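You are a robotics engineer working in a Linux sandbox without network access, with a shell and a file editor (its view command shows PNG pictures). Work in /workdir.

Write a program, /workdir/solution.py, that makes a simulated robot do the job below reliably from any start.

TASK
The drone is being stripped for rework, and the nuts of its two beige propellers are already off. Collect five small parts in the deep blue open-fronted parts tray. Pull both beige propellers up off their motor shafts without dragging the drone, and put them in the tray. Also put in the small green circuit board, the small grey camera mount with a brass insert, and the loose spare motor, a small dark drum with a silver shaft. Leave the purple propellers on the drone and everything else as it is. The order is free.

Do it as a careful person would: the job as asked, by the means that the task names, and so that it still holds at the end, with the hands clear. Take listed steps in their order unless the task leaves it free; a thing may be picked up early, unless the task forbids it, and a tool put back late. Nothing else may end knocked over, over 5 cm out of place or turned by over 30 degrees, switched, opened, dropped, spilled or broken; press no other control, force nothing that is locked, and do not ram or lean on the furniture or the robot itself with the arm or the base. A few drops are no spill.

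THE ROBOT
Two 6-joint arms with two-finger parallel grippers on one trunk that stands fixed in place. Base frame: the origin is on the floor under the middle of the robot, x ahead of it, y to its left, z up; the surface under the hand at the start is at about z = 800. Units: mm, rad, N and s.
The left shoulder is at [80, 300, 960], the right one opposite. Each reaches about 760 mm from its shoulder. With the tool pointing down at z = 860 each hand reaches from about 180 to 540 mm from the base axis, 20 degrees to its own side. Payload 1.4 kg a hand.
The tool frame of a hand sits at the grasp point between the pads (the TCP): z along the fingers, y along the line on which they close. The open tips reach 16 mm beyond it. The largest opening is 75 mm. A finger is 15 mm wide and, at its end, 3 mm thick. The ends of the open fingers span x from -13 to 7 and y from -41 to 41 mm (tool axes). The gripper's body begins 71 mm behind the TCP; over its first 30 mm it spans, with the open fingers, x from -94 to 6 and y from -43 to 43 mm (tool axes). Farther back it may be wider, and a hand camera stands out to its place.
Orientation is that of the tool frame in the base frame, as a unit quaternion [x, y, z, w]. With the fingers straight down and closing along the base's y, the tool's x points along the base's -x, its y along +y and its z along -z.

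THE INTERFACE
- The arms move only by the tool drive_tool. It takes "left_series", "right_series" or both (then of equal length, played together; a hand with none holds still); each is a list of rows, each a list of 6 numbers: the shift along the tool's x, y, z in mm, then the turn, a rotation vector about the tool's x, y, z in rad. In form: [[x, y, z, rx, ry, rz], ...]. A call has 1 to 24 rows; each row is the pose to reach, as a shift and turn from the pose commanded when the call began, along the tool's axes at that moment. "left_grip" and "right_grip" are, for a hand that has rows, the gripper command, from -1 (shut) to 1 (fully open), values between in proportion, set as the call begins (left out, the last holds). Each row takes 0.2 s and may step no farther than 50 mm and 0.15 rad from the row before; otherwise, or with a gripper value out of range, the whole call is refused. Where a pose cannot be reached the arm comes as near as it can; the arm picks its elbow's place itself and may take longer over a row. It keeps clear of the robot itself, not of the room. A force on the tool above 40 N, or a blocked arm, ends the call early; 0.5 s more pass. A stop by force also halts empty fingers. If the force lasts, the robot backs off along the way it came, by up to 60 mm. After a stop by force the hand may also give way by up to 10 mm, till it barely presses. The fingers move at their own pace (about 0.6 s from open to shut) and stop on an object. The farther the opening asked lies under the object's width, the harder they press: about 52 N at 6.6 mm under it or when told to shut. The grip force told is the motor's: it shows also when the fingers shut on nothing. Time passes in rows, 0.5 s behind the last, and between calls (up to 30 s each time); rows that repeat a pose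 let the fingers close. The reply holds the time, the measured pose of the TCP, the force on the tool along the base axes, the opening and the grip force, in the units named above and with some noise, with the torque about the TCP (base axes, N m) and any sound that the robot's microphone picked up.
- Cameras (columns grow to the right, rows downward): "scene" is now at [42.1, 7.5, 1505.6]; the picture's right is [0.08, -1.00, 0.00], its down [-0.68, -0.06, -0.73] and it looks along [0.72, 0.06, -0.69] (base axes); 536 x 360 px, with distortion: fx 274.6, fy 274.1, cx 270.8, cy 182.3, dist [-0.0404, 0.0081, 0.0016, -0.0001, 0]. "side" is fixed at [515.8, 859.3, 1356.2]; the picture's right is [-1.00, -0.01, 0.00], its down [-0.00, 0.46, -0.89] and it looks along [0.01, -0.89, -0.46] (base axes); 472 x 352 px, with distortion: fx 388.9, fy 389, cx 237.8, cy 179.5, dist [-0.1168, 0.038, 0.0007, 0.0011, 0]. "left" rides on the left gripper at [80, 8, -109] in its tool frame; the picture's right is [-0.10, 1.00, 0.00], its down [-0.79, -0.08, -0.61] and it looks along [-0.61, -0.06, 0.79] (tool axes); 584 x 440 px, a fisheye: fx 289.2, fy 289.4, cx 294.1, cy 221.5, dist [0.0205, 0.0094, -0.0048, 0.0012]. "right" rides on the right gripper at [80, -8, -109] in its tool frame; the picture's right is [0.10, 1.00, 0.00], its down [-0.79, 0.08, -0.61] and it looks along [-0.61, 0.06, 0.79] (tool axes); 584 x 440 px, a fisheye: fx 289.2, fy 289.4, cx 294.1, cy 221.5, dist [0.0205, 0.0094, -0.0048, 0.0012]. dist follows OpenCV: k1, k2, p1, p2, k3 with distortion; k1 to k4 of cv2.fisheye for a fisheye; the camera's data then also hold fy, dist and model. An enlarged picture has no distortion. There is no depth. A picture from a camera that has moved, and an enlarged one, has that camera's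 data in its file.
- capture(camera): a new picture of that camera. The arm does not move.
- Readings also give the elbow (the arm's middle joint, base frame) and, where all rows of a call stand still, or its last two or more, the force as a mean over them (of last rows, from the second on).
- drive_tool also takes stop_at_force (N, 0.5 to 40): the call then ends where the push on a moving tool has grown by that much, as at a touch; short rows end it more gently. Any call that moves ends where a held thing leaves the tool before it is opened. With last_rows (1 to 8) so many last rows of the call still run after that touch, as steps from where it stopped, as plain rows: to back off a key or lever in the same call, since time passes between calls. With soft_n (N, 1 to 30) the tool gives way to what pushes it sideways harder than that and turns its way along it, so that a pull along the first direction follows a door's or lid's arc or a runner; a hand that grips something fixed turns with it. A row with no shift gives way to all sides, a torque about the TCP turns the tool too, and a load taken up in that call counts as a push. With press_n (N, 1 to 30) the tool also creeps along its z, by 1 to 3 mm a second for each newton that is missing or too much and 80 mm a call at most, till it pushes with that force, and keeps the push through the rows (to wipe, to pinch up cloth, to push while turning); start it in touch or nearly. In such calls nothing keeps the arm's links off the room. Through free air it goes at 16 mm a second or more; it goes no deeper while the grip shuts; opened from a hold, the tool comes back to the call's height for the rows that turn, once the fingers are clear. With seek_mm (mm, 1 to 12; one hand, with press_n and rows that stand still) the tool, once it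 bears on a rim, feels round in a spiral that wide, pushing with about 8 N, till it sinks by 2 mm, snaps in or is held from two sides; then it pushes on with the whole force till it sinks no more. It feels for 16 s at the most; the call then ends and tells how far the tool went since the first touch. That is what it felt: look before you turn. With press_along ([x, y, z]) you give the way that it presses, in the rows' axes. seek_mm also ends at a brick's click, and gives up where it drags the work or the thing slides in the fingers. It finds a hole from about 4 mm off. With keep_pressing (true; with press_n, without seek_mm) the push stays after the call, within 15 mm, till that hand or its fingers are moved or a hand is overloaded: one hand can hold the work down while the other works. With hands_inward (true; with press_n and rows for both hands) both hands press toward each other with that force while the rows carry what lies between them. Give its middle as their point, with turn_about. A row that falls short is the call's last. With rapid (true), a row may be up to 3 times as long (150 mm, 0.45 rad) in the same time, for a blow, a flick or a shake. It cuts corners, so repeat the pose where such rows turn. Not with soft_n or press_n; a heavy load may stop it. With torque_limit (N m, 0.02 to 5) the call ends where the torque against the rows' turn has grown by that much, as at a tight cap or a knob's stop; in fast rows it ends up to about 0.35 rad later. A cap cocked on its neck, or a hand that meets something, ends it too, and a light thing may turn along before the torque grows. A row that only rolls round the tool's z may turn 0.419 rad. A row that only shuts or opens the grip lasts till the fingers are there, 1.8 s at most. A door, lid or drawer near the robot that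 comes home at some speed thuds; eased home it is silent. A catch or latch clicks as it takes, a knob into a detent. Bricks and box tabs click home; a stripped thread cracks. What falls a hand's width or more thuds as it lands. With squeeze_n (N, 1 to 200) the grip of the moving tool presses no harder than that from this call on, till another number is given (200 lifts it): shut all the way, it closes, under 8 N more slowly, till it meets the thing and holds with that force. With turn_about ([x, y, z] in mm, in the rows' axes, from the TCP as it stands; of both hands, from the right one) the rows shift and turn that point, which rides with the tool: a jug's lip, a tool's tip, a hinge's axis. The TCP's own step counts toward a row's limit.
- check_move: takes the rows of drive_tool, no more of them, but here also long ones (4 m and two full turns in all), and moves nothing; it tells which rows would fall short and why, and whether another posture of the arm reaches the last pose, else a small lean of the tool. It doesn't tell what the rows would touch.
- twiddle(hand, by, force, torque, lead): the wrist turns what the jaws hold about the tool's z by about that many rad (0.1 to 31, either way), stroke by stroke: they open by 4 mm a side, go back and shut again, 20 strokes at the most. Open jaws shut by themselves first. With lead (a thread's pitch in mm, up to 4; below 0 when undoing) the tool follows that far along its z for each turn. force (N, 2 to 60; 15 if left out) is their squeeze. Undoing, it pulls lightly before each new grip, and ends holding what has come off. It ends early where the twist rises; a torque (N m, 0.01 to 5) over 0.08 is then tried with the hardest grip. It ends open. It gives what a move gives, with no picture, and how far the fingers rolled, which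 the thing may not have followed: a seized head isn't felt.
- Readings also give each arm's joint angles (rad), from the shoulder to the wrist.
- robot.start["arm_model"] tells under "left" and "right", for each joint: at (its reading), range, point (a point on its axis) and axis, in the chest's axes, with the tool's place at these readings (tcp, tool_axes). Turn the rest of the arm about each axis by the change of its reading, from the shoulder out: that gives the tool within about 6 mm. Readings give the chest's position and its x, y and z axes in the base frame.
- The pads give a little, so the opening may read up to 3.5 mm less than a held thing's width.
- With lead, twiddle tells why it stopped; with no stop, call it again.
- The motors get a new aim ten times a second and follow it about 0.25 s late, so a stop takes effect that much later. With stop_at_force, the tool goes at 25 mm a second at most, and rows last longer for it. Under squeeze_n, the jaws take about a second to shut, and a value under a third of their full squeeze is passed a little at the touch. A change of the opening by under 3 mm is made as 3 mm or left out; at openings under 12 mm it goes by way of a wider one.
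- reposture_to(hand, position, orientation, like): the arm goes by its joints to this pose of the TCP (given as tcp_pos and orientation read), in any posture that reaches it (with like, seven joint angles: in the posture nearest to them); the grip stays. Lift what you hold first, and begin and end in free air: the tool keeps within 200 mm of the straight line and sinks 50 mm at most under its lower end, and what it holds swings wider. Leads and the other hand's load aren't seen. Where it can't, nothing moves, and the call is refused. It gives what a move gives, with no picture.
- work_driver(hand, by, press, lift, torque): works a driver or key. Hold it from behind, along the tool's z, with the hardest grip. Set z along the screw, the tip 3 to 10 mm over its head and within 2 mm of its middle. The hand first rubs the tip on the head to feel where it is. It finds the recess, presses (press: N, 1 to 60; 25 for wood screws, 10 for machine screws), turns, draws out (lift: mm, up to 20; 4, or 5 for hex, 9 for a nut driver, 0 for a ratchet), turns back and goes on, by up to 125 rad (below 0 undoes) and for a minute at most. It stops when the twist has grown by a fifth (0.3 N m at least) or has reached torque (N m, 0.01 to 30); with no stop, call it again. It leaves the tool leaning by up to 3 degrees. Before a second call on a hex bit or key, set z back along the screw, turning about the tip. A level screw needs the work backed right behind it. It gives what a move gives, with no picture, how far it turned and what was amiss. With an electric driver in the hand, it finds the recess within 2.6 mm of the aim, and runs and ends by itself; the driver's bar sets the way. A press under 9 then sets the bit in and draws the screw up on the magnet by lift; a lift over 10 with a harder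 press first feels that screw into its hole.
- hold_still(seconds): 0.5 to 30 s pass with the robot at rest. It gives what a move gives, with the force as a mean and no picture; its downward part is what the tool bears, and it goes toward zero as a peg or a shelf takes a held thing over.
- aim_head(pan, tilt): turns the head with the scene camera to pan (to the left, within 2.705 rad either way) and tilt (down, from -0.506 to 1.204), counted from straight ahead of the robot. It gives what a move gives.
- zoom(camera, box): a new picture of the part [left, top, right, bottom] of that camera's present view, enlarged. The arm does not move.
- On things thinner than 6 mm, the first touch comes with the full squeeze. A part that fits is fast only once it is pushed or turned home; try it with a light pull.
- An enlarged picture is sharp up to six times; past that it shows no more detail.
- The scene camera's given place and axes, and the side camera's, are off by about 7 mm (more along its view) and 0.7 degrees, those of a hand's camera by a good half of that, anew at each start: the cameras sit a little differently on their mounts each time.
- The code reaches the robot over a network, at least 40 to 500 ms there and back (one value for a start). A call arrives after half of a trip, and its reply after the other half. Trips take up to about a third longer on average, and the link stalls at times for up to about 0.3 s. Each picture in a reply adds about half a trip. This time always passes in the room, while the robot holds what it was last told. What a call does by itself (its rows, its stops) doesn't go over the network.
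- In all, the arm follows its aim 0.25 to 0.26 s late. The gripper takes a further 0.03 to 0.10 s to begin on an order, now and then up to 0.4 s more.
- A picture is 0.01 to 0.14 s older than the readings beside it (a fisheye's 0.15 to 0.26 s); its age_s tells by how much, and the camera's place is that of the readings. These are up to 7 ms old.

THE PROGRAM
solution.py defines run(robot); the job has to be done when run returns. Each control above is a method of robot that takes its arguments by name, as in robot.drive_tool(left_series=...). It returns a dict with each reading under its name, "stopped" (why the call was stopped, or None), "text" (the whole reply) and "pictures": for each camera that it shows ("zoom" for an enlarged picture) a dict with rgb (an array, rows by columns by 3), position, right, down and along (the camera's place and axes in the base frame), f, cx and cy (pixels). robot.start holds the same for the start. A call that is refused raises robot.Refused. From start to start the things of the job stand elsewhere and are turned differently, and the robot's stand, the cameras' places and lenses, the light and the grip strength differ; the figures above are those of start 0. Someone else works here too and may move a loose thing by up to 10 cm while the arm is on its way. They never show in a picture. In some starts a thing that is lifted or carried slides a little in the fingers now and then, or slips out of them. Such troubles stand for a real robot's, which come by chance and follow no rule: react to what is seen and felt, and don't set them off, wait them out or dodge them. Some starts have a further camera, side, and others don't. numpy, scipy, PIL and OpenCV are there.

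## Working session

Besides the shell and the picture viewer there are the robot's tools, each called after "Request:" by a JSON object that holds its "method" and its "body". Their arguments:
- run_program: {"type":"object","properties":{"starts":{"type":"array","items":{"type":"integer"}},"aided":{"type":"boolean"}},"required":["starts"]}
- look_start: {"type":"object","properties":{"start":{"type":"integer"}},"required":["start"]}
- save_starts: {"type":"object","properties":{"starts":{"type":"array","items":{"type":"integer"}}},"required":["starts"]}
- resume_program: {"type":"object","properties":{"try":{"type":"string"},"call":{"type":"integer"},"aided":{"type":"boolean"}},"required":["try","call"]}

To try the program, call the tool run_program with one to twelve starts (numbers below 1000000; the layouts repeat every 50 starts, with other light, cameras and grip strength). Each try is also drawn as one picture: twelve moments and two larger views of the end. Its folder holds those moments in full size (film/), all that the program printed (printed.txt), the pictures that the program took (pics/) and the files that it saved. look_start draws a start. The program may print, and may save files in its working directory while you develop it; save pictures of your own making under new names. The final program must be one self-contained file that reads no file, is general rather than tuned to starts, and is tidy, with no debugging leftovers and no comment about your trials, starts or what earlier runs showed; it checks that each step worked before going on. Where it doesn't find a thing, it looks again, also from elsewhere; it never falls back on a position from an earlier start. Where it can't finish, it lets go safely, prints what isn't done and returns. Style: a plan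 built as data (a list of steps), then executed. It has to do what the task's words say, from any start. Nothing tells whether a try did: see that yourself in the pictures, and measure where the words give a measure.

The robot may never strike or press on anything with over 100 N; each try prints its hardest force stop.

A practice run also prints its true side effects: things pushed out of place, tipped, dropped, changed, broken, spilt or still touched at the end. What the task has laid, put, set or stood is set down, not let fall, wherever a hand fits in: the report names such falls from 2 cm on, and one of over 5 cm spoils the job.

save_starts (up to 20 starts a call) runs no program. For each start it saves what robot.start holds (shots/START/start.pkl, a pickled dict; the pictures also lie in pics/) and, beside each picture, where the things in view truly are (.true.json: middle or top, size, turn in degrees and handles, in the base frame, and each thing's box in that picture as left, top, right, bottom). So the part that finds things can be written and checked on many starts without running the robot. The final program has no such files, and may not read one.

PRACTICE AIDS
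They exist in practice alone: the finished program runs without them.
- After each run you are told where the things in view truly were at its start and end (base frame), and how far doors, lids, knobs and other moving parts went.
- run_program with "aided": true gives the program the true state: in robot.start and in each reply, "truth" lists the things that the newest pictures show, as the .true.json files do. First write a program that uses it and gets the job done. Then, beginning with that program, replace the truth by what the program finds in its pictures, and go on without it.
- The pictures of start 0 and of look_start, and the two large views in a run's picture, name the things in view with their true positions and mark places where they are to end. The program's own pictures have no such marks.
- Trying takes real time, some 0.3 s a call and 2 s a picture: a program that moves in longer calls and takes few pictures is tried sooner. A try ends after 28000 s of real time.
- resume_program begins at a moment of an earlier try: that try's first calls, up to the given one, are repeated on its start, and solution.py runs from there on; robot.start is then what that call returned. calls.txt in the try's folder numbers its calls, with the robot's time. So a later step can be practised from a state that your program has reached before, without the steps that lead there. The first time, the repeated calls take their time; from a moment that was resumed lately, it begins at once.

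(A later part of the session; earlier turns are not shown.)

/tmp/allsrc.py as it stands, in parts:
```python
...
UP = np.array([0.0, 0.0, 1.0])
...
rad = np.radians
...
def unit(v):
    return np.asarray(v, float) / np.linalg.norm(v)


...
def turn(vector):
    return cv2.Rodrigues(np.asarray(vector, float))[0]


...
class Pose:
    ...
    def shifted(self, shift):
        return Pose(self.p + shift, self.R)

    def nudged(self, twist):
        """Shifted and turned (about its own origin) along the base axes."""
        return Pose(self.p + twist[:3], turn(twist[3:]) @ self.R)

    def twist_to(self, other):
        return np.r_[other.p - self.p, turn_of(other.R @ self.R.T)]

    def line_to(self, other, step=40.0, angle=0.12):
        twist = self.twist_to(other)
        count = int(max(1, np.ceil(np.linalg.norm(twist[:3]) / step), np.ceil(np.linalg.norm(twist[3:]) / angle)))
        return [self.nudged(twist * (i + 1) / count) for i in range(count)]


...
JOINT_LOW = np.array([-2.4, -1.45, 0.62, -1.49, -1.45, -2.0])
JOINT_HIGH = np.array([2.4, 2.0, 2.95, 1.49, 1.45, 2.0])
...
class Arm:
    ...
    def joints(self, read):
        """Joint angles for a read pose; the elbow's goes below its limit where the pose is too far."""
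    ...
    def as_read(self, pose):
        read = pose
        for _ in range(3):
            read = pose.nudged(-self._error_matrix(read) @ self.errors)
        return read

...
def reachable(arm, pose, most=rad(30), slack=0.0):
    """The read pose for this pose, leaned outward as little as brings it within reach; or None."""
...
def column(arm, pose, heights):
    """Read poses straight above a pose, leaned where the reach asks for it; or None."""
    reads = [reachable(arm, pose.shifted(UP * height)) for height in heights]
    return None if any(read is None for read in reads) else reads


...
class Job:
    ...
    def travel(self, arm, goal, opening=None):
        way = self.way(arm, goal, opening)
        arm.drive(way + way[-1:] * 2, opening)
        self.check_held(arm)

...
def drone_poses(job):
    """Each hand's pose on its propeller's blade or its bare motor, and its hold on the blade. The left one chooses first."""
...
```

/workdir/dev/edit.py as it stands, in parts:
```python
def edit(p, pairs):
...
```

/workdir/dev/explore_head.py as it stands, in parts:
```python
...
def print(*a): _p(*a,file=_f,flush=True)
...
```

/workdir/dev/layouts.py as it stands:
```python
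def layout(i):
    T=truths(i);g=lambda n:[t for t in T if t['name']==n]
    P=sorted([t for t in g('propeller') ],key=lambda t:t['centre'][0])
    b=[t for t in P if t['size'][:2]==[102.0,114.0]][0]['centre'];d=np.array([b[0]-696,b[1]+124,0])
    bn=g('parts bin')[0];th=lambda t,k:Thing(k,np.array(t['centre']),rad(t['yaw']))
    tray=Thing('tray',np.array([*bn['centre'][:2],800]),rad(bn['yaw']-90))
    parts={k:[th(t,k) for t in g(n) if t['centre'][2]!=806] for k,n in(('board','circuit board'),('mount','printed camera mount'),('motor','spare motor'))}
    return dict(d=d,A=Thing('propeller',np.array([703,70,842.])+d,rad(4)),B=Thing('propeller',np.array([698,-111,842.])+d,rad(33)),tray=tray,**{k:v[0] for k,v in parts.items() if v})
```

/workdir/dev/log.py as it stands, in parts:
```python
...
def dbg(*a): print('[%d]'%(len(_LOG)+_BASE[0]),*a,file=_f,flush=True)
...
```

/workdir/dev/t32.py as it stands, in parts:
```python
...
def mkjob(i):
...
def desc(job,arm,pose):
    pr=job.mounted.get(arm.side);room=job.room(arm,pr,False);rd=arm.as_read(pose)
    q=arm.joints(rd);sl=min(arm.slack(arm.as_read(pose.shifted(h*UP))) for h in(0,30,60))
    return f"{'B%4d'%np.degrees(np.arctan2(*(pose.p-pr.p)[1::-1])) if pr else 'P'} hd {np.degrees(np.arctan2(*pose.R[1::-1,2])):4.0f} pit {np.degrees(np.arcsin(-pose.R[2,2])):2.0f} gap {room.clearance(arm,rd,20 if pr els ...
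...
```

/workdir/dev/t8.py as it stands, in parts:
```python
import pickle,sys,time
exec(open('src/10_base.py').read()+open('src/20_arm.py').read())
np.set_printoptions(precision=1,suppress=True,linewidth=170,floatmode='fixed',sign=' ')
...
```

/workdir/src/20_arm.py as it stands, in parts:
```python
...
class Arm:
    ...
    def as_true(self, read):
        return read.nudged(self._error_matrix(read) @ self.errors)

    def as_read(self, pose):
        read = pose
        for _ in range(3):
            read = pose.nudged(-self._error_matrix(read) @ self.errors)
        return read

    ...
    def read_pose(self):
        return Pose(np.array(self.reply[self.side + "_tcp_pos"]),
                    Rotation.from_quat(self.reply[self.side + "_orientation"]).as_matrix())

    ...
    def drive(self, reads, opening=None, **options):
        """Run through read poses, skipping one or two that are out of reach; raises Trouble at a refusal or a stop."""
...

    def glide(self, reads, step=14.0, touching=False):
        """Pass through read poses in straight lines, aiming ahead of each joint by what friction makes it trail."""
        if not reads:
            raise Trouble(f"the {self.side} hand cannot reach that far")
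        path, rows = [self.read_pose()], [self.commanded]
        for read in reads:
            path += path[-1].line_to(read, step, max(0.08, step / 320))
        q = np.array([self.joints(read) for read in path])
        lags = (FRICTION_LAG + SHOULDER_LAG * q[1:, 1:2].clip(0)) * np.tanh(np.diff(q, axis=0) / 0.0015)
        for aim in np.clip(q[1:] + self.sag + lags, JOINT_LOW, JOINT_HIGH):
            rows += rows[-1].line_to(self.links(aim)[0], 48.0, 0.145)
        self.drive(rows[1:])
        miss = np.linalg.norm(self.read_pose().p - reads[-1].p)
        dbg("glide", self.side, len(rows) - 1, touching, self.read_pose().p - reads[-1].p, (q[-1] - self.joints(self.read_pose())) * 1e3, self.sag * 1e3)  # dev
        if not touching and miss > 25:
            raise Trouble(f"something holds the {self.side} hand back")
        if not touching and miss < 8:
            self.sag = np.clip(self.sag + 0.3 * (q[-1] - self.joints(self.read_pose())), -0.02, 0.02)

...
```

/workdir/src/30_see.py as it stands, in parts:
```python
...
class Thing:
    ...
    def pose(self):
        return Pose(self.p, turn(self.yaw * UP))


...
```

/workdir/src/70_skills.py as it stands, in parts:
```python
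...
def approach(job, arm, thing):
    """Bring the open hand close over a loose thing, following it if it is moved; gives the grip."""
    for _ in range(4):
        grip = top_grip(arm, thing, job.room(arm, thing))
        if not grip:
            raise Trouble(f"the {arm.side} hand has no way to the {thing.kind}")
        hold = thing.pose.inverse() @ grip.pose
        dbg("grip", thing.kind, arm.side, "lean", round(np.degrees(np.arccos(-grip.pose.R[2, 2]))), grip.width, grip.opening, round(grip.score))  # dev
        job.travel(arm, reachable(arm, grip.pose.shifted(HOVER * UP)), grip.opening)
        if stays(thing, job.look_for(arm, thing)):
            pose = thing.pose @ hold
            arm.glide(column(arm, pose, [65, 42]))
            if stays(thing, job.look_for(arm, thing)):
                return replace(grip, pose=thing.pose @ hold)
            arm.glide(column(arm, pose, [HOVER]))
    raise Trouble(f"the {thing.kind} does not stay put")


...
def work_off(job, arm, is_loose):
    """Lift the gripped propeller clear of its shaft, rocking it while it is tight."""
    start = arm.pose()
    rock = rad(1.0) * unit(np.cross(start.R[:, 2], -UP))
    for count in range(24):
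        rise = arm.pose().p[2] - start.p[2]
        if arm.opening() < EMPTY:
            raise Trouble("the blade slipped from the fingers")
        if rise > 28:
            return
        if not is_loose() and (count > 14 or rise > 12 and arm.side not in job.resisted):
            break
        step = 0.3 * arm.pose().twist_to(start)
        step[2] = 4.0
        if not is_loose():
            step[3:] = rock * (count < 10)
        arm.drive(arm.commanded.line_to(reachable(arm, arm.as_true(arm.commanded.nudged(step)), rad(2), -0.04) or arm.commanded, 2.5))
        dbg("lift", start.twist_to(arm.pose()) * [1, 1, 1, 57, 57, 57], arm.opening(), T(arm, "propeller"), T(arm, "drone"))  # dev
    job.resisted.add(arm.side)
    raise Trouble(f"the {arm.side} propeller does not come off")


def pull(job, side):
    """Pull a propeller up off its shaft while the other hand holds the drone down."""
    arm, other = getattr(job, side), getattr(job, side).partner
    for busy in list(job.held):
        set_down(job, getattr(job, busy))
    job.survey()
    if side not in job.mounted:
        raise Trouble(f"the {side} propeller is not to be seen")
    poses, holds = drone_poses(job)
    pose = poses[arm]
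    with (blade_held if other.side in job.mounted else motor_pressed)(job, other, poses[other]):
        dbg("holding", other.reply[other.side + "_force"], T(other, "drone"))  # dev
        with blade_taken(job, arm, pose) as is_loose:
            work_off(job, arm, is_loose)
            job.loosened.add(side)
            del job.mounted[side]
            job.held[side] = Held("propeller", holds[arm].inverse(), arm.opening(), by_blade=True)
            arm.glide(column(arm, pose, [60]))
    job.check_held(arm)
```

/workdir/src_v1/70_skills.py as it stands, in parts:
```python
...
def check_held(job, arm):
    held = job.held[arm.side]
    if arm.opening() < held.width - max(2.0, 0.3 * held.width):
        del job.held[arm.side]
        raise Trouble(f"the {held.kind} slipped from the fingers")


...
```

```bash
cd /workdir; cat > dev/t47.py <<'E'
exec(open('/workdir/dev/t32.py').read().split("if __name__")[0])
def rs(arm,pose):
    rd=arm.as_read(pose.nudged(np.r_[0,0,30,rad(10)*unit(np.cross(pose.R[:,2],-UP))]));q=arm.joints(rd)
    s=np.minimum(q-JOINT_LOW,JOINT_HIGH-q);return f"rock {s.min():5.2f}(q{s.argmin()+1})"
for i in range(29):
    job,L=mkjob(i);out=[f"{i:2d}"]
    try:
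        P,H=drone_poses(job);out+=[desc(job,job.right,P[job.right])+' '+rs(job.right,P[job.right])]
        job.mounted.pop('right')
        P,H=drone_poses(job);out+=[desc(job,job.left,P[job.left])+' '+rs(job.left,P[job.left])]
    except Trouble as t: out.append(str(t))
    print(' | '.join(out),flush=True)
E
time python3 dev/t47.py
```

```text
 0 | B -93 hd   11 pit 22 gap  26 sl 0.39 rock  0.40(q6) | B 129 hd   26 pit 22 gap  22 sl 0.05 rock -0.38(q3)
 1 | B -93 hd    3 pit 22 gap  31 sl 0.41 rock  0.41(q6) | B 128 hd    9 pit 26 gap  13 sl 0.24 rock -0.14(q3)
 2 | B -93 hd   19 pit 21 gap  21 sl 0.40 rock  0.43(q6) | B 130 hd   34 pit 22 gap  31 sl 0.18 rock -0.12(q3)
 3 | B -93 hd    3 pit 22 gap  31 sl 0.35 rock  0.31(q3) | B 129 hd   18 pit 21 gap  29 sl 0.15 rock -0.38(q3)
 4 | B -93 hd    3 pit 22 gap  31 sl 0.50 rock  0.52(q6) | B 128 hd    2 pit 19 gap  26 sl 0.32 rock  0.08(q3)
 5 | B -93 hd    3 pit 22 gap  31 sl 0.45 rock  0.46(q6) | B 128 hd    2 pit 19 gap  26 sl 0.27 rock -0.00(q3)
 6 | B -93 hd   11 pit 22 gap  26 sl 0.43 rock  0.45(q6) | B 132 hd   24 pit 16 gap   6 sl 0.05 rock -0.12(q6)
 7 | B -93 hd    3 pit 22 gap  31 sl 0.38 rock  0.36(q6) | B 129 hd   18 pit 21 gap  29 sl 0.39 rock  0.17(q3)
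 8 | B -93 hd    3 pit 22 gap  31 sl 0.45 rock  0.46(q6) | B 128 hd    2 pit 19 gap  26 sl 0.27 rock -0.00(q3)
 9 | B -93 hd   19 pit 21 gap  21 sl 0.45 rock  0.49(q6) | B 129 hd   26 pit 22 gap  30 sl 0.16 rock -0.24(q3)
10 | B -93 hd    3 pit 22 gap  31 sl 0.41 rock  0.41(q6) | B 129 hd   10 pit 20 gap  28 sl 0.35 rock  0.12(q3)
11 | B -93 hd    3 pit 22 gap  31 sl 0.42 rock  0.41(q6) | B 127 hd   -6 pit 17 gap  24 sl 0.32 rock  0.09(q3)
12 | B -93 hd   11 pit 22 gap  26 sl 0.47 rock  0.51(q6) | B 129 hd   18 pit 21 gap  20 sl 0.47 rock  0.30(q3)
13 | B -93 hd    3 pit 22 gap  31 sl 0.42 rock  0.41(q6) | B 127 hd   -6 pit 17 gap  24 sl 0.32 rock  0.09(q3)
14 | B -93 hd    3 pit 22 gap  31 sl 0.41 rock  0.41(q6) | B 129 hd   10 pit 20 gap  28 sl 0.35 rock  0.11(q3)
15 | B -93 hd    3 pit 22 gap  31 sl 0.35 rock  0.31(q3) | B 129 hd   18 pit 21 gap  29 sl 0.15 rock -0.38(q3)
16 | B -93 hd    3 pit 22 gap  31 sl 0.50 rock  0.52(q6) | B 129 hd    1 pit 24 gap  17 sl 0.14 rock -0.38(q3)
17 | B -93 hd   19 pit 21 gap  21 sl 0.45 rock  0.49(q6) | B 129 hd   26 pit 22 gap  30 sl 0.15 rock -0.25(q3)
18 | B -93 hd    3 pit 22 gap  31 sl 0.50 rock  0.52(q6) | B 128 hd    2 pit 19 gap  26 sl 0.32 rock  0.08(q3)
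19 | B -93 hd    3 pit 22 gap  31 sl 0.50 rock  0.52(q6) | B 128 hd    2 pit 19 gap  26 sl 0.32 rock  0.08(q3)
20 | B -93 hd    3 pit 22 gap  31 sl 0.35 rock  0.31(q3) | B 129 hd   18 pit 21 gap  29 sl 0.16 rock -0.38(q3)
21 | B -93 hd    3 pit 22 gap  31 sl 0.38 rock  0.35(q6) | B 129 hd   18 pit 21 gap  29 sl 0.39 rock  0.17(q3)
22 | B -93 hd    3 pit 22 gap  31 sl 0.38 rock  0.36(q6) | B 129 hd   10 pit 20 gap  28 sl 0.15 rock -0.38(q3)
23 | B -93 hd    3 pit 22 gap  31 sl 0.45 rock  0.46(q6) | B 128 hd    2 pit 19 gap  26 sl 0.27 rock -0.01(q3)
24 | B -93 hd    3 pit 22 gap  31 sl 0.45 rock  0.46(q6) | B 128 hd    2 pit 19 gap  26 sl 0.27 rock -0.00(q3)
25 | B -93 hd    3 pit 22 gap  31 sl 0.38 rock  0.36(q6) | B 129 hd   10 pit 20 gap  28 sl 0.15 rock -0.38(q3)
26 | B -93 hd    3 pit 22 gap  31 sl 0.51 rock  0.54(q6) | B 129 hd   18 pit 21 gap  14 sl -0.00 rock -0.38(q3)
27 | B -93 hd    3 pit 22 gap  31 sl 0.50 rock  0.52(q6) | B 128 hd    2 pit 19 gap  26 sl 0.33 rock  0.08(q3)
28 | B -93 hd   19 pit 21 gap  21 sl 0.45 rock  0.49(q6) | B 129 hd   26 pit 22 gap  30 sl 0.15 rock -0.26(q3)
real	0m11.876s
user	0m11.760s
sys	0m0.248s
```

```bash
cd /workdir; cat > /tmp/e.py <<'E'
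exec(open('/workdir/dev/edit.py').read())
edit('src/20_arm.py',[
("def glide(self, reads, step=14.0, touching=False):","def glide(self, reads, step=14.0, touching=False, gain=0.3):"),
("""        if not touching and miss < 8:
            self.sag = np.clip(self.sag + 0.3 * (q[-1] - self.joints(self.read_pose())), -0.02, 0.02)""",
"""        if not touching and miss < 13:
            self.sag = np.clip(self.sag + gain * (q[-1] - self.joints(self.read_pose())), -0.05, 0.05)"""),
("""        for _ in range(3):
            if np.linalg.norm(self.pose().p - pose.p) > within:
                self.glide([self.as_read(pose)], 6.0)""","""        for _ in range(4):
            if np.linalg.norm(self.pose().p - pose.p) > within:
                self.glide([self.as_read(pose)], 6.0, gain=0.55)"""),
])
edit('src/70_skills.py',[
("""    rock = rad(1.0) * unit(np.cross(start.R[:, 2], -UP))
""","""    rocks = [rad(1.0) * turn(angle * UP) @ unit(np.cross(start.R[:, 2], -UP)) for angle in rad([0, 45, -45])]
"""),
(("        step = 0.3 * arm.pose().twist_to(start)","        dbg(\"lift\""),"""        back = 0.3 * arm.pose().twist_to(start)
        turns = [back[3:]] if is_loose() else rocks * (count < 11)
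        aims = (arm.as_true(arm.commanded.nudged(np.r_[back[:2], 4.0, by])) for by in turns + [np.zeros(3)])
        reads = (reachable(arm, aim, rad(2), -0.04) for aim in aims)
        arm.drive(arm.commanded.line_to(next(filter(None, reads), arm.commanded), 2.5))
"""),
("""            arm.glide(column(arm, pose, [60]))
    job.check_held(arm)""","""            arm.glide(column(arm, pose, [60]))
            if other.side in job.mounted:
                job.travel(arm, reachable(arm, pose.shifted([-10, 45 * arm.sign, 70])))
    job.check_held(arm)"""),
])
E
python3 /tmp/e.py; dev/build.sh
```

```text
(no output)
```

Request:
{"method": "run_program", "body": {"starts": [52,53,56,57,66,69,58,59,60,62,64,65], "aided": true}}

```text
start 52: the program ran to its end; ended at 395 s after 229 calls; force stops 0; side effects: none; picture: runs/028_start52/film.png
truly, at the start (base frame, mm): propeller middle [666.0, 68.0, 842.0], turned -90.0 degrees; parts bin middle [402.0, 288.0, 862.0], turned -180.0 degrees; propeller middle [646.0, -124.0, 842.0], turned -90.0 degrees; spare motor middle [427.0, 141.0, 802.0], turned -48.0 degrees; circuit board middle [497.0, 70.0, 801.0], turned 24.0 degrees; printed camera mount middle [367.0, 83.0, 807.0], turned 110.0 degrees; spare motor's bell middle [427.0, 141.0, 811.0], turned to -0.0 degrees (shut 0.0, open 360.0); brass insert middle [367.0, 83.0, 817.0], slid to 0.0 (shut 0.0, open 5.0); circuit board middle [600.0, 390.0, 806.0], turned -82.0 degrees; solder reel middle [695.0, 270.0, 843.0], turned to -0.0 degrees (shut 0.0, open 360.0); solder dispenser middle [686.0, 270.0, 829.0], turned -90.0 degrees; front left motor middle [648.0, -111.0, 831.0], turned to 0.0 degrees (shut 0.0, open 360.0); battery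 pack middle [610.0, 550.0, 824.0], turned -90.0 degrees; front right motor middle [653.0, 70.0, 831.0], turned to 0.0 degrees (shut 0.0, open 360.0); battery checker middle [750.0, 390.0, 817.0], turned -86.0 degrees; black wire of the red pack middle [613.0, 625.0, 817.0]
truly, at the end (base frame, mm): propeller middle [404.0, 286.0, 813.0], turned 175.0 degrees; parts bin middle [402.0, 288.0, 862.0], turned -180.0 degrees; propeller middle [403.0, 261.0, 808.0], turned -90.0 degrees; spare motor middle [401.0, 367.0, 806.0], turned -47.0 degrees; circuit board middle [405.0, 222.0, 805.0], turned 90.0 degrees; printed camera mount middle [402.0, 323.0, 811.0], turned 90.0 degrees
truly, parts that move: spare motor's bell turns from 0 (shut) to 360 (open) degrees: -0 at the start, -0 to 0.1 on the way, 0.1 at the end; brass insert slides from 0 (shut) to 5 (open) mm: 0 at the start, 0 to 0 on the way, 0 at the end; solder reel turns from 0 (shut) to 360 (open) degrees: -0 at the start, -0 to -0 on the way, -0 at the end; front left motor turns from 0 (shut) to 360 (open) degrees: 0 at the start, -17.3 to 0.7 on the way, -17 at the end; front right motor turns from 0 (shut) to 360 (open) degrees: 0 at the start, -0.8 to 1 on the way, -0.5 at the end; rear left motor turns from 0 (shut) to 360 (open) degrees: 0 at the start, 0 to 0 on the way, -0 at the end; front battery strap turns from -12 (shut) to 35 (open) degrees: -0 at the start, -0.1 to -0 on the way, -0.1 at the end; rear battery strap turns from -12 (shut) to 35 (open) degrees: 0 at the start, 0 to 0 on the way, 0 at the end
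All five parts are in the tray.

start 53: the program ran to its end; ended at 549 s after 291 calls; force stops 0; side effects: none; picture: runs/028_start53/film.png
truly, at the start (base frame, mm): propeller middle [766.0, 118.0, 842.0], turned -90.0 degrees; parts bin middle [490.0, 420.0, 862.0], turned -7.0 degrees; propeller middle [746.0, -74.0, 842.0], turned -90.0 degrees; spare motor middle [476.0, 215.0, 802.0], turned 97.0 degrees; circuit board middle [409.0, 241.0, 801.0], turned 114.0 degrees; printed camera mount middle [495.0, 89.0, 807.0], turned -139.0 degrees; spare motor's bell middle [476.0, 215.0, 811.0], turned to -0.0 degrees (shut 0.0, open 360.0); brass insert middle [495.0, 89.0, 817.0], slid to 0.0 (shut 0.0, open 5.0); front left motor middle [748.0, -61.0, 831.0], turned to 0.0 degrees (shut 0.0, open 360.0); circuit board middle [700.0, 440.0, 806.0], turned -82.0 degrees
truly, at the end (base frame, mm): propeller middle [500.0, 418.0, 818.0], turned -34.0 degrees; parts bin middle [490.0, 420.0, 862.0], turned -7.0 degrees; propeller middle [494.0, 424.0, 811.0], turned 84.0 degrees; spare motor middle [481.0, 349.0, 806.0], turned -71.0 degrees; circuit board middle [495.0, 444.0, 805.0], turned 82.0 degrees; printed camera mount middle [490.0, 385.0, 811.0], turned -98.0 degrees
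truly, parts that move: spare motor's bell turns from 0 (shut) to 360 (open) degrees: -0 at the start, -0 to 0.4 on the way, 0.4 at the end; brass insert slides from 0 (shut) to 5 (open) mm: 0 at the start, 0 to 0 on the way, 0 at the end; front left motor turns from 0 (shut) to 360 (open) degrees: 0 at the start, -1.5 to 0.3 on the way, -0.8 at the end; front right motor turns from 0 (shut) to 360 (open) degrees: 0 at the start, -6.3 to 0 on the way, -6.3 at the end; solder reel turns from 0 (shut) to 360 (open) degrees: -0 at the start, -0 to -0 on the way, -0 at the end; front battery strap turns from -12 (shut) to 35 (open) degrees: -0 at the start, -0.1 to -0 on the way, -0.1 at the end; rear right motor turns from 0 (shut) to 360 (open) degrees: 0 at the start, 0 to 0 on the way, -0 at the end; rear battery strap turns from -12 (shut) to 35 (open) degrees: 0 at the start, 0 to 0 on the way, 0 at the end
put the spare motor in the tray: stopped in row 10 (left hand): the held thing left the tool; the commanded pose is now the measured one
put the first propeller in the tray: stopped in row 12 (left hand): the held thing left the tool; the commanded pose is now the measured one
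put the first propeller in the tray: the propeller is not where it was
All five parts are in the tray.

start 56: the program ran to its end; ended at 393 s after 238 calls; force stops 0; side effects: none; picture: runs/028_start56/film.png
truly, at the start (base frame, mm): propeller middle [716.0, 18.0, 842.0], turned -90.0 degrees; parts bin middle [436.0, 207.0, 862.0], turned -107.0 degrees; propeller middle [696.0, -174.0, 842.0], turned -90.0 degrees; spare motor middle [457.0, 62.0, 802.0], turned 119.0 degrees; circuit board middle [455.0, 6.0, 801.0], turned -89.0 degrees; printed camera mount middle [474.0, -62.0, 807.0], turned 166.0 degrees; spare motor's bell middle [457.0, 62.0, 811.0], turned to -0.0 degrees (shut 0.0, open 360.0); circuit board middle [650.0, 340.0, 806.0], turned -82.0 degrees; front left motor middle [698.0, -161.0, 831.0], turned to 0.0 degrees (shut 0.0, open 360.0); battery pack middle [660.0, 500.0, 824.0], turned -90.0 degrees; solder reel middle [745.0, 220.0, 843.0], turned to -0.0 degrees (shut 0.0, open 360.0); solder dispenser middle [736.0, 220.0, 829.0], turned -90.0 degrees; black wire of the red pack middle [663.0, 575.0, 817.0]; red wire of the red pack middle [672.0, 575.0, 817.0]; battery checker middle [800.0, 340.0, 817.0], turned -86.0 degrees; battery pack middle [740.0, 530.0, 824.0], turned -90.0 degrees
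truly, at the end (base frame, mm): propeller middle [444.0, 202.0, 818.0], turned -120.0 degrees; parts bin middle [434.0, 209.0, 862.0], turned -106.0 degrees; propeller middle [449.0, 203.0, 810.0], turned -12.0 degrees; spare motor middle [364.0, 229.0, 806.0], turned -146.0 degrees; circuit board middle [449.0, 203.0, 805.0], turned -106.0 degrees; printed camera mount middle [410.0, 214.0, 811.0], turned 164.0 degrees
truly, parts that move: spare motor's bell turns from 0 (shut) to 360 (open) degrees: -0 at the start, -0 to 0.4 on the way, 0.4 at the end; front left motor turns from 0 (shut) to 360 (open) degrees: 0 at the start, -7.4 to 0 on the way, -3.8 at the end; solder reel turns from 0 (shut) to 360 (open) degrees: -0 at the start, -0 to -0 on the way, -0 at the end; front right motor turns from 0 (shut) to 360 (open) degrees: 0 at the start, -7.9 to 0 on the way, -7.9 at the end; front battery strap turns from -12 (shut) to 35 (open) degrees: -0 at the start, -0.1 to -0 on the way, -0.1 at the end; rear battery strap turns from -12 (shut) to 35 (open) degrees: 0 at the start, 0 to 0 on the way, -0 at the end; rear right motor turns from 0 (shut) to 360 (open) degrees: 0 at the start, 0 to 0 on the way, -0 at the end; brass insert slides from 0 (shut) to 5 (open) mm: -0 at the start, -0 to -0 on the way, 0 at the end
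All five parts are in the tray.

start 57: the program ran to its end; ended at 452 s after 901 calls; force stops 0; side effects: none; picture: runs/028_start57/film.png
truly, at the start (base frame, mm): propeller middle [716.0, 68.0, 842.0], turned -90.0 degrees; parts bin middle [448.0, 274.0, 862.0], turned -74.0 degrees; propeller middle [696.0, -124.0, 842.0], turned -90.0 degrees; spare motor middle [567.0, 111.0, 802.0], turned 158.0 degrees; circuit board middle [395.0, 142.0, 801.0], turned -97.0 degrees; printed camera mount middle [535.0, -63.0, 807.0], turned -69.0 degrees; spare motor's bell middle [567.0, 111.0, 811.0], turned to -0.0 degrees (shut 0.0, open 360.0); front left motor middle [698.0, -111.0, 831.0], turned to 0.0 degrees (shut 0.0, open 360.0); circuit board middle [650.0, 390.0, 806.0], turned -82.0 degrees; battery pack middle [660.0, 550.0, 824.0], turned -90.0 degrees; solder reel middle [745.0, 270.0, 843.0], turned to -0.0 degrees (shut 0.0, open 360.0); solder dispenser middle [736.0, 270.0, 829.0], turned -90.0 degrees
truly, at the end (base frame, mm): propeller middle [716.0, 68.0, 842.0], turned -90.0 degrees; parts bin middle [448.0, 274.0, 862.0], turned -74.0 degrees; propeller middle [696.0, -124.0, 842.0], turned -90.0 degrees; spare motor middle [397.0, 261.0, 806.0], turned -172.0 degrees; circuit board middle [438.0, 303.0, 808.0], turned 7.0 degrees; printed camera mount middle [443.0, 270.0, 811.0], turned 14.0 degrees
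truly, parts that move: spare motor's bell turns from 0 (shut) to 360 (open) degrees: -0 at the start, -0 to 0.1 on the way, 0.1 at the end; front left motor turns from 0 (shut) to 360 (open) degrees: 0 at the start, 0 to 0 on the way, 0 at the end; solder reel turns from 0 (shut) to 360 (open) degrees: -0 at the start, -0 to -0 on the way, -0 at the end; front right motor turns from 0 (shut) to 360 (open) degrees: 0 at the start, 0 to 0 on the way, 0 at the end; front battery strap turns from -12 (shut) to 35 (open) degrees: -0 at the start, -0 to -0 on the way, -0 at the end; rear battery strap turns from -12 (shut) to 35 (open) degrees: 0 at the start, 0 to 0 on the way, 0 at the end; rear right motor turns from 0 (shut) to 360 (open) degrees: 0 at the start, 0 to 0 on the way, 0 at the end; brass insert slides from 0 (shut) to 5 (open) mm: -0 at the start, -0 to -0 on the way, 0 at the end
tray: no propeller is off the drone
pull the right beige propeller off: the tray is not to be seen
pull the right beige propeller off: the tray is not to be seen
pull the right beige propeller off: the tray is not to be seen
pull the right beige propeller off: the tray is not to be seen
pull the right beige propeller off: the tray is not to be seen
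put the first propeller in the tray: no propeller is off the drone
put the first propeller in the tray: no propeller is off the drone
put the first propeller in the tray: no propeller is off the drone
put the first propeller in the tray: no propeller is off the drone
put the first propeller in the tray: no propeller is off the drone
pull the left beige propeller off: the tray is not to be seen
pull the left beige propeller off: the tray is not to be seen
pull the left beige propeller off: the tray is not to be seen
pull the left beige propeller off: the tray is not to be seen
pull the left beige propeller off: the tray is not to be seen
put the second propeller in the tray: no propeller is off the drone
put the second propeller in the tray: no propeller is off the drone
put the second propeller in the tray: no propeller is off the drone
put the second propeller in the tray: no propeller is off the drone
put the second propeller in the tray: no propeller is off the drone
pull the right beige propeller off: the tray is not to be seen
pull the right beige propeller off: the tray is not to be seen
pull the right beige propeller off: the tray is not to be seen
pull the right beige propeller off: the tray is not to be seen
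pull the right beige propeller off: the tray is not to be seen
put the first propeller in the tray: no propeller is off the drone
put the first propeller in the tray: no propeller is off the drone
put the first propeller in the tray: no propeller is off the drone
put the first propeller in the tray: no propeller is off the drone
put the first propeller in the tray: no propeller is off the drone
pull the left beige propeller off: the tray is not to be seen
pull the left beige propeller off: the tray is not to be seen
pull the left beige propeller off: the tray is not to be seen
pull the left beige propeller off: the tray is not to be seen
pull the left beige propeller off: the tray is not to be seen
put the second propeller in the tray: no propeller is off the drone
put the second propeller in the tray: no propeller is off the drone
put the second propeller in the tray: no propeller is off the drone

start 66: the program ran to its end; ended at 456 s after 276 calls; force stops 0; side effects: none; picture: runs/028_start66/film.png
truly, at the start (base frame, mm): propeller middle [666.0, -82.0, 842.0], turned -90.0 degrees; parts bin middle [400.0, 147.0, 862.0], turned -147.0 degrees; propeller middle [646.0, -274.0, 842.0], turned -90.0 degrees; spare motor middle [454.0, -119.0, 802.0], turned 139.0 degrees; circuit board middle [352.0, -150.0, 801.0], turned 58.0 degrees; printed camera mount middle [467.0, -191.0, 807.0], turned 11.0 degrees; spare motor's bell middle [454.0, -119.0, 811.0], turned to -0.0 degrees (shut 0.0, open 360.0); front left motor middle [648.0, -261.0, 831.0], turned to 0.0 degrees (shut 0.0, open 360.0); circuit board middle [600.0, 240.0, 806.0], turned -82.0 degrees; battery pack middle [610.0, 400.0, 824.0], turned -90.0 degrees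; front right motor middle [653.0, -80.0, 831.0], turned to 0.0 degrees (shut 0.0, open 360.0); racing drone middle [718.0, -172.0, 853.0], turned 117.0 degrees; front battery strap middle [741.0, -173.0, 865.0], turned to -0.0 degrees (shut -12.0, open 35.0); silicone work mat middle [748.0, -175.0, 808.0], turned -90.0 degrees; propeller middle [777.0, -255.0, 842.0], turned -90.0 degrees; rear left motor middle [784.0, -264.0, 831.0], turned to 0.0 degrees (shut 0.0, open 360.0)
truly, at the end (base frame, mm): propeller middle [386.0, 164.0, 815.0], turned -160.0 degrees; parts bin middle [403.0, 149.0, 862.0], turned -147.0 degrees; propeller middle [424.0, 121.0, 812.0], turned -60.0 degrees; spare motor middle [374.0, 196.0, 806.0], turned 127.0 degrees; circuit board middle [416.0, 129.0, 808.0], turned 32.0 degrees; printed camera mount middle [400.0, 161.0, 811.0], turned 122.0 degrees
truly, parts that move: spare motor's bell turns from 0 (shut) to 360 (open) degrees: -0 at the start, -0.5 to -0 on the way, -0.2 at the end; front left motor turns from 0 (shut) to 360 (open) degrees: 0 at the start, 0 to 14.1 on the way, 13.9 at the end; front right motor turns from 0 (shut) to 360 (open) degrees: 0 at the start, -2.3 to 0 on the way, -2.3 at the end; front battery strap turns from -12 (shut) to 35 (open) degrees: -0 at the start, -0.1 to -0 on the way, -0.1 at the end; rear left motor turns from 0 (shut) to 360 (open) degrees: 0 at the start, 0 to 0 on the way, -0 at the end; rear battery strap turns from -12 (shut) to 35 (open) degrees: 0 at the start, 0 to 0 on the way, 0 at the end; solder reel turns from 0 (shut) to 360 (open) degrees: -0 at the start, -0 to -0 on the way, -0 at the end; rear right motor turns from 0 (shut) to 360 (open) degrees: 0 at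 the start, 0 to 0 on the way, -0 at the end
put the camera mount in the tray: the mount is not where it was
All five parts are in the tray.

start 69: the program ran to its end; ended at 754 s after 376 calls; force stops 0; side effects: none; picture: runs/028_start69/film.png
truly, at the start (base frame, mm): propeller middle [666.0, -82.0, 842.0], turned -90.0 degrees; parts bin middle [431.0, 307.0, 862.0], turned 24.0 degrees; propeller middle [646.0, -274.0, 842.0], turned -90.0 degrees; spare motor middle [547.0, -127.0, 802.0], turned 141.0 degrees; circuit board middle [309.0, 61.0, 801.0], turned 31.0 degrees; printed camera mount middle [472.0, -220.0, 807.0], turned 26.0 degrees; brass insert middle [472.0, -220.0, 817.0], slid to -0.0 (shut 0.0, open 5.0); circuit board middle [600.0, 240.0, 806.0], turned -82.0 degrees; spare motor's bell middle [547.0, -127.0, 811.0], turned to -0.0 degrees (shut 0.0, open 360.0); battery pack middle [610.0, 400.0, 824.0], turned -90.0 degrees; front left motor middle [648.0, -261.0, 831.0], turned to 0.0 degrees (shut 0.0, open 360.0); black wire of the red pack middle [613.0, 475.0, 817.0]; red wire of the red pack middle [622.0, 475.0, 817.0]; battery pack middle [690.0, 430.0, 824.0], turned -90.0 degrees; front right motor middle [653.0, -80.0, 831.0], turned to 0.0 degrees (shut 0.0, open 360.0); racing drone middle [718.0, -172.0, 853.0], turned 117.0 degrees
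truly, at the end (base frame, mm): propeller middle [461.0, 282.0, 832.0], turned -12.0 degrees; parts bin middle [431.0, 307.0, 862.0], turned 24.0 degrees; propeller middle [464.0, 276.0, 825.0], turned 102.0 degrees; spare motor middle [466.0, 250.0, 806.0], turned 43.0 degrees; circuit board middle [411.0, 367.0, 805.0], turned -66.0 degrees; printed camera mount middle [452.0, 281.0, 811.0], turned 22.0 degrees
truly, parts that move: brass insert slides from 0 (shut) to 5 (open) mm: -0 at the start, -0 to -0 on the way, 0 at the end; spare motor's bell turns from 0 (shut) to 360 (open) degrees: -0 at the start, -12.2 to -0 on the way, -11.9 at the end; front left motor turns from 0 (shut) to 360 (open) degrees: 0 at the start, -2.4 to 14.3 on the way, 9.2 at the end; front right motor turns from 0 (shut) to 360 (open) degrees: 0 at the start, -22.4 to 0.2 on the way, -22.1 at the end; front battery strap turns from -12 (shut) to 35 (open) degrees: -0 at the start, -0.1 to -0 on the way, -0 at the end; rear left motor turns from 0 (shut) to 360 (open) degrees: 0 at the start, 0 to 0 on the way, 0 at the end; rear battery strap turns from -12 (shut) to 35 (open) degrees: 0 at the start, 0 to 0 on the way, -0 at the end; rear right motor turns from 0 (shut) to 360 (open) degrees: 0 at the start, 0 to 0 on the way, 0 at the end
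put the spare motor in the tray: the motor is not where it was
put the circuit board in the tray: stopped in row 6 (left hand): the held thing left the tool; the commanded pose is now the measured one
pull the left beige propeller off: the left propeller does not come off
All five parts are in the tray.

start 58: the program ran to its end; ended at 463 s after 287 calls; force stops 0; side effects: none; picture: runs/028_start58/film.png
truly, at the start (base frame, mm): propeller middle [716.0, -32.0, 842.0], turned -90.0 degrees; parts bin middle [401.0, 251.0, 862.0], turned 162.0 degrees; propeller middle [696.0, -224.0, 842.0], turned -90.0 degrees; spare motor middle [590.0, 51.0, 802.0], turned 11.0 degrees; circuit board middle [469.0, -123.0, 801.0], turned -143.0 degrees; printed camera mount middle [442.0, 12.0, 807.0], turned -28.0 degrees; circuit board middle [650.0, 290.0, 806.0], turned -82.0 degrees; brass insert middle [442.0, 12.0, 817.0], slid to 0.0 (shut 0.0, open 5.0); battery pack middle [660.0, 450.0, 824.0], turned -90.0 degrees; front left motor middle [698.0, -211.0, 831.0], turned to 0.0 degrees (shut 0.0, open 360.0); spare motor's bell middle [590.0, 51.0, 811.0], turned to -0.0 degrees (shut 0.0, open 360.0); black wire of the red pack middle [663.0, 525.0, 817.0]; solder reel middle [745.0, 170.0, 843.0], turned to -0.0 degrees (shut 0.0, open 360.0); solder dispenser middle [736.0, 170.0, 829.0], turned -90.0 degrees; plug of the red pack middle [660.0, 577.0, 809.0], turned 0.0 degrees; battery pack middle [740.0, 480.0, 824.0], turned -90.0 degrees
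truly, at the end (base frame, mm): propeller middle [416.0, 255.0, 819.0], turned 171.0 degrees; parts bin middle [401.0, 251.0, 862.0], turned 162.0 degrees; propeller middle [418.0, 252.0, 813.0], turned -83.0 degrees; spare motor middle [429.0, 329.0, 806.0], turned 79.0 degrees; circuit board middle [407.0, 249.0, 805.0], turned 161.0 degrees; printed camera mount middle [415.0, 282.0, 811.0], turned -18.0 degrees
truly, parts that move: brass insert slides from 0 (shut) to 5 (open) mm: 0 at the start, 0 to 0 on the way, 0 at the end; front left motor turns from 0 (shut) to 360 (open) degrees: 0 at the start, -3.2 to 15.8 on the way, 14.6 at the end; spare motor's bell turns from 0 (shut) to 360 (open) degrees: -0 at the start, -0 to 0.2 on the way, 0.2 at the end; solder reel turns from 0 (shut) to 360 (open) degrees: -0 at the start, -0 to -0 on the way, -0 at the end; front right motor turns from 0 (shut) to 360 (open) degrees: 0 at the start, -1.5 to 2.8 on the way, 2.4 at the end; front battery strap turns from -12 (shut) to 35 (open) degrees: -0 at the start, -0.1 to -0 on the way, -0 at the end; rear left motor turns from 0 (shut) to 360 (open) degrees: 0 at the start, 0 to 0 on the way, -0 at the end; rear right motor turns from 0 (shut) to 360 (open) degrees: 0 at the start, 0 to 0 on the way, -0 at the end
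pull the left beige propeller off: the left propeller does not come off
All five parts are in the tray.

start 59: the program ran to its end; ended at 449 s after 253 calls; force stops 0; side effects: none; picture: runs/028_start59/film.png
truly, at the start (base frame, mm): propeller middle [666.0, 18.0, 842.0], turned -90.0 degrees; parts bin middle [398.0, 241.0, 862.0], turned -86.0 degrees; propeller middle [646.0, -174.0, 842.0], turned -90.0 degrees; spare motor middle [447.0, 105.0, 802.0], turned -44.0 degrees; circuit board middle [393.0, -39.0, 801.0], turned 48.0 degrees; printed camera mount middle [458.0, -13.0, 807.0], turned -41.0 degrees; spare motor's bell middle [447.0, 105.0, 811.0], turned to -0.0 degrees (shut 0.0, open 360.0); circuit board middle [600.0, 340.0, 806.0], turned -82.0 degrees; front left motor middle [648.0, -161.0, 831.0], turned to 0.0 degrees (shut 0.0, open 360.0); battery pack middle [610.0, 500.0, 824.0], turned -90.0 degrees; brass insert middle [458.0, -13.0, 817.0], slid to 0.0 (shut 0.0, open 5.0); solder reel middle [695.0, 220.0, 843.0], turned to -0.0 degrees (shut 0.0, open 360.0); solder dispenser middle [686.0, 220.0, 829.0], turned -90.0 degrees; black wire of the red pack middle [613.0, 575.0, 817.0]; red wire of the red pack middle [622.0, 575.0, 817.0]; battery checker middle [750.0, 340.0, 817.0], turned -86.0 degrees
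truly, at the end (base frame, mm): propeller middle [412.0, 237.0, 816.0], turned -110.0 degrees; parts bin middle [398.0, 241.0, 862.0], turned -86.0 degrees; propeller middle [386.0, 221.0, 813.0], turned -120.0 degrees; spare motor middle [329.0, 240.0, 806.0], turned 174.0 degrees; circuit board middle [408.0, 237.0, 805.0], turned 1.0 degrees; printed camera mount middle [374.0, 238.0, 811.0], turned 91.0 degrees
truly, parts that move: spare motor's bell turns from 0 (shut) to 360 (open) degrees: -0 at the start, -0 to -0 on the way, 0 at the end; front left motor turns from 0 (shut) to 360 (open) degrees: 0 at the start, -7.3 to 43.5 on the way, 43.1 at the end; brass insert slides from 0 (shut) to 5 (open) mm: 0 at the start, 0 to 0 on the way, 0 at the end; solder reel turns from 0 (shut) to 360 (open) degrees: -0 at the start, -0 to -0 on the way, -0 at the end; front battery strap turns from -12 (shut) to 35 (open) degrees: -0 at the start, -0.1 to -0 on the way, -0.1 at the end; front right motor turns from 0 (shut) to 360 (open) degrees: 0 at the start, -0.6 to 1 on the way, 0.4 at the end; rear left motor turns from 0 (shut) to 360 (open) degrees: 0 at the start, 0 to 0 on the way, 0 at the end; rear battery strap turns from -12 (shut) to 35 (open) degrees: 0 at the start, 0 to 0 on the way, 0 at the end
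put the spare motor in the tray: stopped in row 7 (left hand): the held thing left the tool; the commanded pose is now the measured one
All five parts are in the tray.

start 60: the program ran to its end; ended at 425 s after 249 calls; force stops 0; side effects: none; picture: runs/028_start60/film.png
truly, at the start (base frame, mm): propeller middle [716.0, 18.0, 842.0], turned -90.0 degrees; parts bin middle [425.0, 260.0, 862.0], turned 7.0 degrees; propeller middle [696.0, -174.0, 842.0], turned -90.0 degrees; spare motor middle [452.0, 57.0, 802.0], turned 157.0 degrees; circuit board middle [498.0, 104.0, 801.0], turned 131.0 degrees; printed camera mount middle [544.0, -74.0, 807.0], turned 84.0 degrees; spare motor's bell middle [452.0, 57.0, 811.0], turned to -0.0 degrees (shut 0.0, open 360.0); circuit board middle [650.0, 340.0, 806.0], turned -82.0 degrees; front left motor middle [698.0, -161.0, 831.0], turned to 0.0 degrees (shut 0.0, open 360.0); battery pack middle [660.0, 500.0, 824.0], turned -90.0 degrees; solder reel middle [745.0, 220.0, 843.0], turned to -0.0 degrees (shut 0.0, open 360.0); solder dispenser middle [736.0, 220.0, 829.0], turned -90.0 degrees; black wire of the red pack middle [663.0, 575.0, 817.0]; red wire of the red pack middle [672.0, 575.0, 817.0]; battery checker middle [800.0, 340.0, 817.0], turned -86.0 degrees; front right motor middle [703.0, 20.0, 831.0], turned to 0.0 degrees (shut 0.0, open 360.0)
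truly, at the end (base frame, mm): propeller middle [453.0, 251.0, 815.0], turned -33.0 degrees; parts bin middle [428.0, 260.0, 862.0], turned 7.0 degrees; propeller middle [430.0, 282.0, 808.0], turned 104.0 degrees; spare motor middle [441.0, 186.0, 806.0], turned -15.0 degrees; circuit board middle [425.0, 326.0, 805.0], turned 98.0 degrees; printed camera mount middle [458.0, 225.0, 811.0], turned -178.0 degrees
truly, parts that move: spare motor's bell turns from 0 (shut) to 360 (open) degrees: -0 at the start, -0 to -0 on the way, 0 at the end; front left motor turns from 0 (shut) to 360 (open) degrees: 0 at the start, -0.7 to 0 on the way, -0.5 at the end; solder reel turns from 0 (shut) to 360 (open) degrees: -0 at the start, -0 to -0 on the way, -0 at the end; front right motor turns from 0 (shut) to 360 (open) degrees: 0 at the start, -2 to 0.5 on the way, -2 at the end; front battery strap turns from -12 (shut) to 35 (open) degrees: -0 at the start, -0.1 to -0 on the way, -0 at the end; rear battery strap turns from -12 (shut) to 35 (open) degrees: 0 at the start, 0 to 0 on the way, -0 at the end; rear right motor turns from 0 (shut) to 360 (open) degrees: 0 at the start, 0 to 0 on the way, -0 at the end; brass insert slides from 0 (shut) to 5 (open) mm: 0 at the start, 0 to 0 on the way, 0 at the end
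put the camera mount in the tray: the mount is not where it was
All five parts are in the tray.

start 62: the program ran to its end; ended at 419 s after 241 calls; force stops 0; side effects: none; picture: runs/028_start62/film.png
truly, at the start (base frame, mm): propeller middle [616.0, -32.0, 842.0], turned -90.0 degrees; parts bin middle [368.0, 205.0, 862.0], turned 3.0 degrees; propeller middle [596.0, -224.0, 842.0], turned -90.0 degrees; spare motor middle [350.0, -56.0, 802.0], turned 112.0 degrees; circuit board middle [427.0, 9.0, 801.0], turned -179.0 degrees; printed camera mount middle [380.0, -126.0, 807.0], turned -62.0 degrees; brass insert middle [380.0, -126.0, 817.0], slid to -0.0 (shut 0.0, open 5.0); front left motor middle [598.0, -211.0, 831.0], turned to 0.0 degrees (shut 0.0, open 360.0); circuit board middle [550.0, 290.0, 806.0], turned -82.0 degrees; spare motor's bell middle [350.0, -56.0, 811.0], turned to -0.0 degrees (shut 0.0, open 360.0); battery pack middle [560.0, 450.0, 824.0], turned -90.0 degrees; racing drone middle [668.0, -122.0, 853.0], turned 117.0 degrees; front battery strap middle [691.0, -123.0, 865.0], turned to -0.0 degrees (shut -12.0, open 35.0); front right motor middle [603.0, -30.0, 831.0], turned to 0.0 degrees (shut 0.0, open 360.0); propeller middle [727.0, -205.0, 842.0], turned -90.0 degrees; rear left motor middle [734.0, -214.0, 831.0], turned to 0.0 degrees (shut 0.0, open 360.0)
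truly, at the end (base frame, mm): propeller middle [395.0, 195.0, 814.0], turned -25.0 degrees; parts bin middle [370.0, 205.0, 862.0], turned 4.0 degrees; propeller middle [381.0, 192.0, 812.0], turned 89.0 degrees; spare motor middle [375.0, 143.0, 806.0], turned 160.0 degrees; circuit board middle [368.0, 269.0, 805.0], turned 94.0 degrees; printed camera mount middle [364.0, 189.0, 811.0], turned 95.0 degrees
truly, parts that move: brass insert slides from 0 (shut) to 5 (open) mm: -0 at the start, -0 to -0 on the way, 0 at the end; front left motor turns from 0 (shut) to 360 (open) degrees: 0 at the start, -4.1 to 18.1 on the way, 18.1 at the end; spare motor's bell turns from 0 (shut) to 360 (open) degrees: -0 at the start, -0 to -0 on the way, 0 at the end; front battery strap turns from -12 (shut) to 35 (open) degrees: -0 at the start, -0.1 to -0 on the way, -0 at the end; front right motor turns from 0 (shut) to 360 (open) degrees: 0 at the start, -0.8 to 0.2 on the way, -0.6 at the end; rear left motor turns from 0 (shut) to 360 (open) degrees: 0 at the start, 0 to 0 on the way, 0 at the end; rear battery strap turns from -12 (shut) to 35 (open) degrees: 0 at the start, 0 to 0 on the way, -0 at the end; solder reel turns from 0 (shut) to 360 (open) degrees: -0 at the start, -0 to -0 on the way, -0 at the end
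All five parts are in the tray.

start 64: the program ran to its end; ended at 552 s after 254 calls; force stops 0; side effects: none; picture: runs/028_start64/film.png
truly, at the start (base frame, mm): propeller middle [716.0, 18.0, 842.0], turned -90.0 degrees; parts bin middle [448.0, 329.0, 862.0], turned 13.0 degrees; propeller middle [696.0, -174.0, 842.0], turned -90.0 degrees; spare motor middle [490.0, 68.0, 802.0], turned 23.0 degrees; circuit board middle [492.0, -37.0, 801.0], turned -90.0 degrees; printed camera mount middle [496.0, 135.0, 807.0], turned 12.0 degrees; brass insert middle [496.0, 135.0, 817.0], slid to 0.0 (shut 0.0, open 5.0); spare motor's bell middle [490.0, 68.0, 811.0], turned to -0.0 degrees (shut 0.0, open 360.0); front left motor middle [698.0, -161.0, 831.0], turned to 0.0 degrees (shut 0.0, open 360.0); circuit board middle [650.0, 340.0, 806.0], turned -82.0 degrees; racing drone middle [768.0, -72.0, 853.0], turned 117.0 degrees; battery pack middle [660.0, 500.0, 824.0], turned -90.0 degrees; front right motor middle [703.0, 20.0, 831.0], turned to 0.0 degrees (shut 0.0, open 360.0); solder reel middle [745.0, 220.0, 843.0], turned to -0.0 degrees (shut 0.0, open 360.0)
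truly, at the end (base frame, mm): propeller middle [457.0, 332.0, 819.0], turned 3.0 degrees; parts bin middle [448.0, 329.0, 862.0], turned 13.0 degrees; propeller middle [455.0, 332.0, 812.0], turned 101.0 degrees; spare motor middle [464.0, 252.0, 806.0], turned 82.0 degrees; circuit board middle [450.0, 332.0, 808.0], turned 12.0 degrees; printed camera mount middle [457.0, 293.0, 811.0], turned 103.0 degrees
truly, parts that move: brass insert slides from 0 (shut) to 5 (open) mm: 0 at the start, 0 to 0 on the way, 0 at the end; spare motor's bell turns from 0 (shut) to 360 (open) degrees: -0 at the start, -0.7 to -0 on the way, -0.6 at the end; front left motor turns from 0 (shut) to 360 (open) degrees: 0 at the start, 0 to 1.9 on the way, 1.8 at the end; front right motor turns from 0 (shut) to 360 (open) degrees: 0 at the start, -2.3 to 0.8 on the way, -2.2 at the end; solder reel turns from 0 (shut) to 360 (open) degrees: -0 at the start, -0 to -0 on the way, -0 at the end; front battery strap turns from -12 (shut) to 35 (open) degrees: -0 at the start, -0.1 to -0 on the way, -0.1 at the end; rear battery strap turns from -12 (shut) to 35 (open) degrees: 0 at the start, 0 to 0 on the way, 0 at the end; rear right motor turns from 0 (shut) to 360 (open) degrees: 0 at the start, 0 to 0 on the way, -0 at the end
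put the spare motor in the tray: the fingers missed the motor
All five parts are in the tray.

start 65: the program ran to its end; ended at 427 s after 246 calls; force stops 0; side effects: none; picture: runs/028_start65/film.png
truly, at the start (base frame, mm): propeller middle [766.0, 118.0, 842.0], turned -90.0 degrees; parts bin middle [464.0, 424.0, 862.0], turned -162.0 degrees; propeller middle [746.0, -74.0, 842.0], turned -90.0 degrees; spare motor middle [514.0, 231.0, 802.0], turned -32.0 degrees; circuit board middle [606.0, 145.0, 801.0], turned 166.0 degrees; printed camera mount middle [565.0, -33.0, 807.0], turned -87.0 degrees; spare motor's bell middle [514.0, 231.0, 811.0], turned to -0.0 degrees (shut 0.0, open 360.0); circuit board middle [700.0, 440.0, 806.0], turned -82.0 degrees; front left motor middle [748.0, -61.0, 831.0], turned to 0.0 degrees (shut 0.0, open 360.0)
truly, at the end (base frame, mm): propeller middle [461.0, 426.0, 817.0], turned -174.0 degrees; parts bin middle [464.0, 424.0, 862.0], turned -162.0 degrees; propeller middle [466.0, 428.0, 810.0], turned -70.0 degrees; spare motor middle [442.0, 493.0, 806.0], turned -120.0 degrees; circuit board middle [468.0, 422.0, 805.0], turned 108.0 degrees; printed camera mount middle [456.0, 458.0, 811.0], turned -161.0 degrees
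truly, parts that move: spare motor's bell turns from 0 (shut) to 360 (open) degrees: -0 at the start, -0.5 to -0 on the way, -0.3 at the end; front left motor turns from 0 (shut) to 360 (open) degrees: 0 at the start, -0.4 to 3.7 on the way, 3.4 at the end; front right motor turns from 0 (shut) to 360 (open) degrees: 0 at the start, 0 to 1.4 on the way, 1.2 at the end; solder reel turns from 0 (shut) to 360 (open) degrees: -0 at the start, -0 to -0 on the way, -0 at the end; front battery strap turns from -12 (shut) to 35 (open) degrees: -0 at the start, -0.1 to -0 on the way, -0.1 at the end; rear right motor turns from 0 (shut) to 360 (open) degrees: 0 at the start, 0 to 0 on the way, -0 at the end; brass insert slides from 0 (shut) to 5 (open) mm: -0 at the start, -0 to -0 on the way, 0 at the end; rear battery strap turns from -12 (shut) to 35 (open) degrees: 0 at the start, 0 to 0 on the way, -0 at the end
put the camera mount in the tray: the mount is not where it was
All five parts are in the tray.
```

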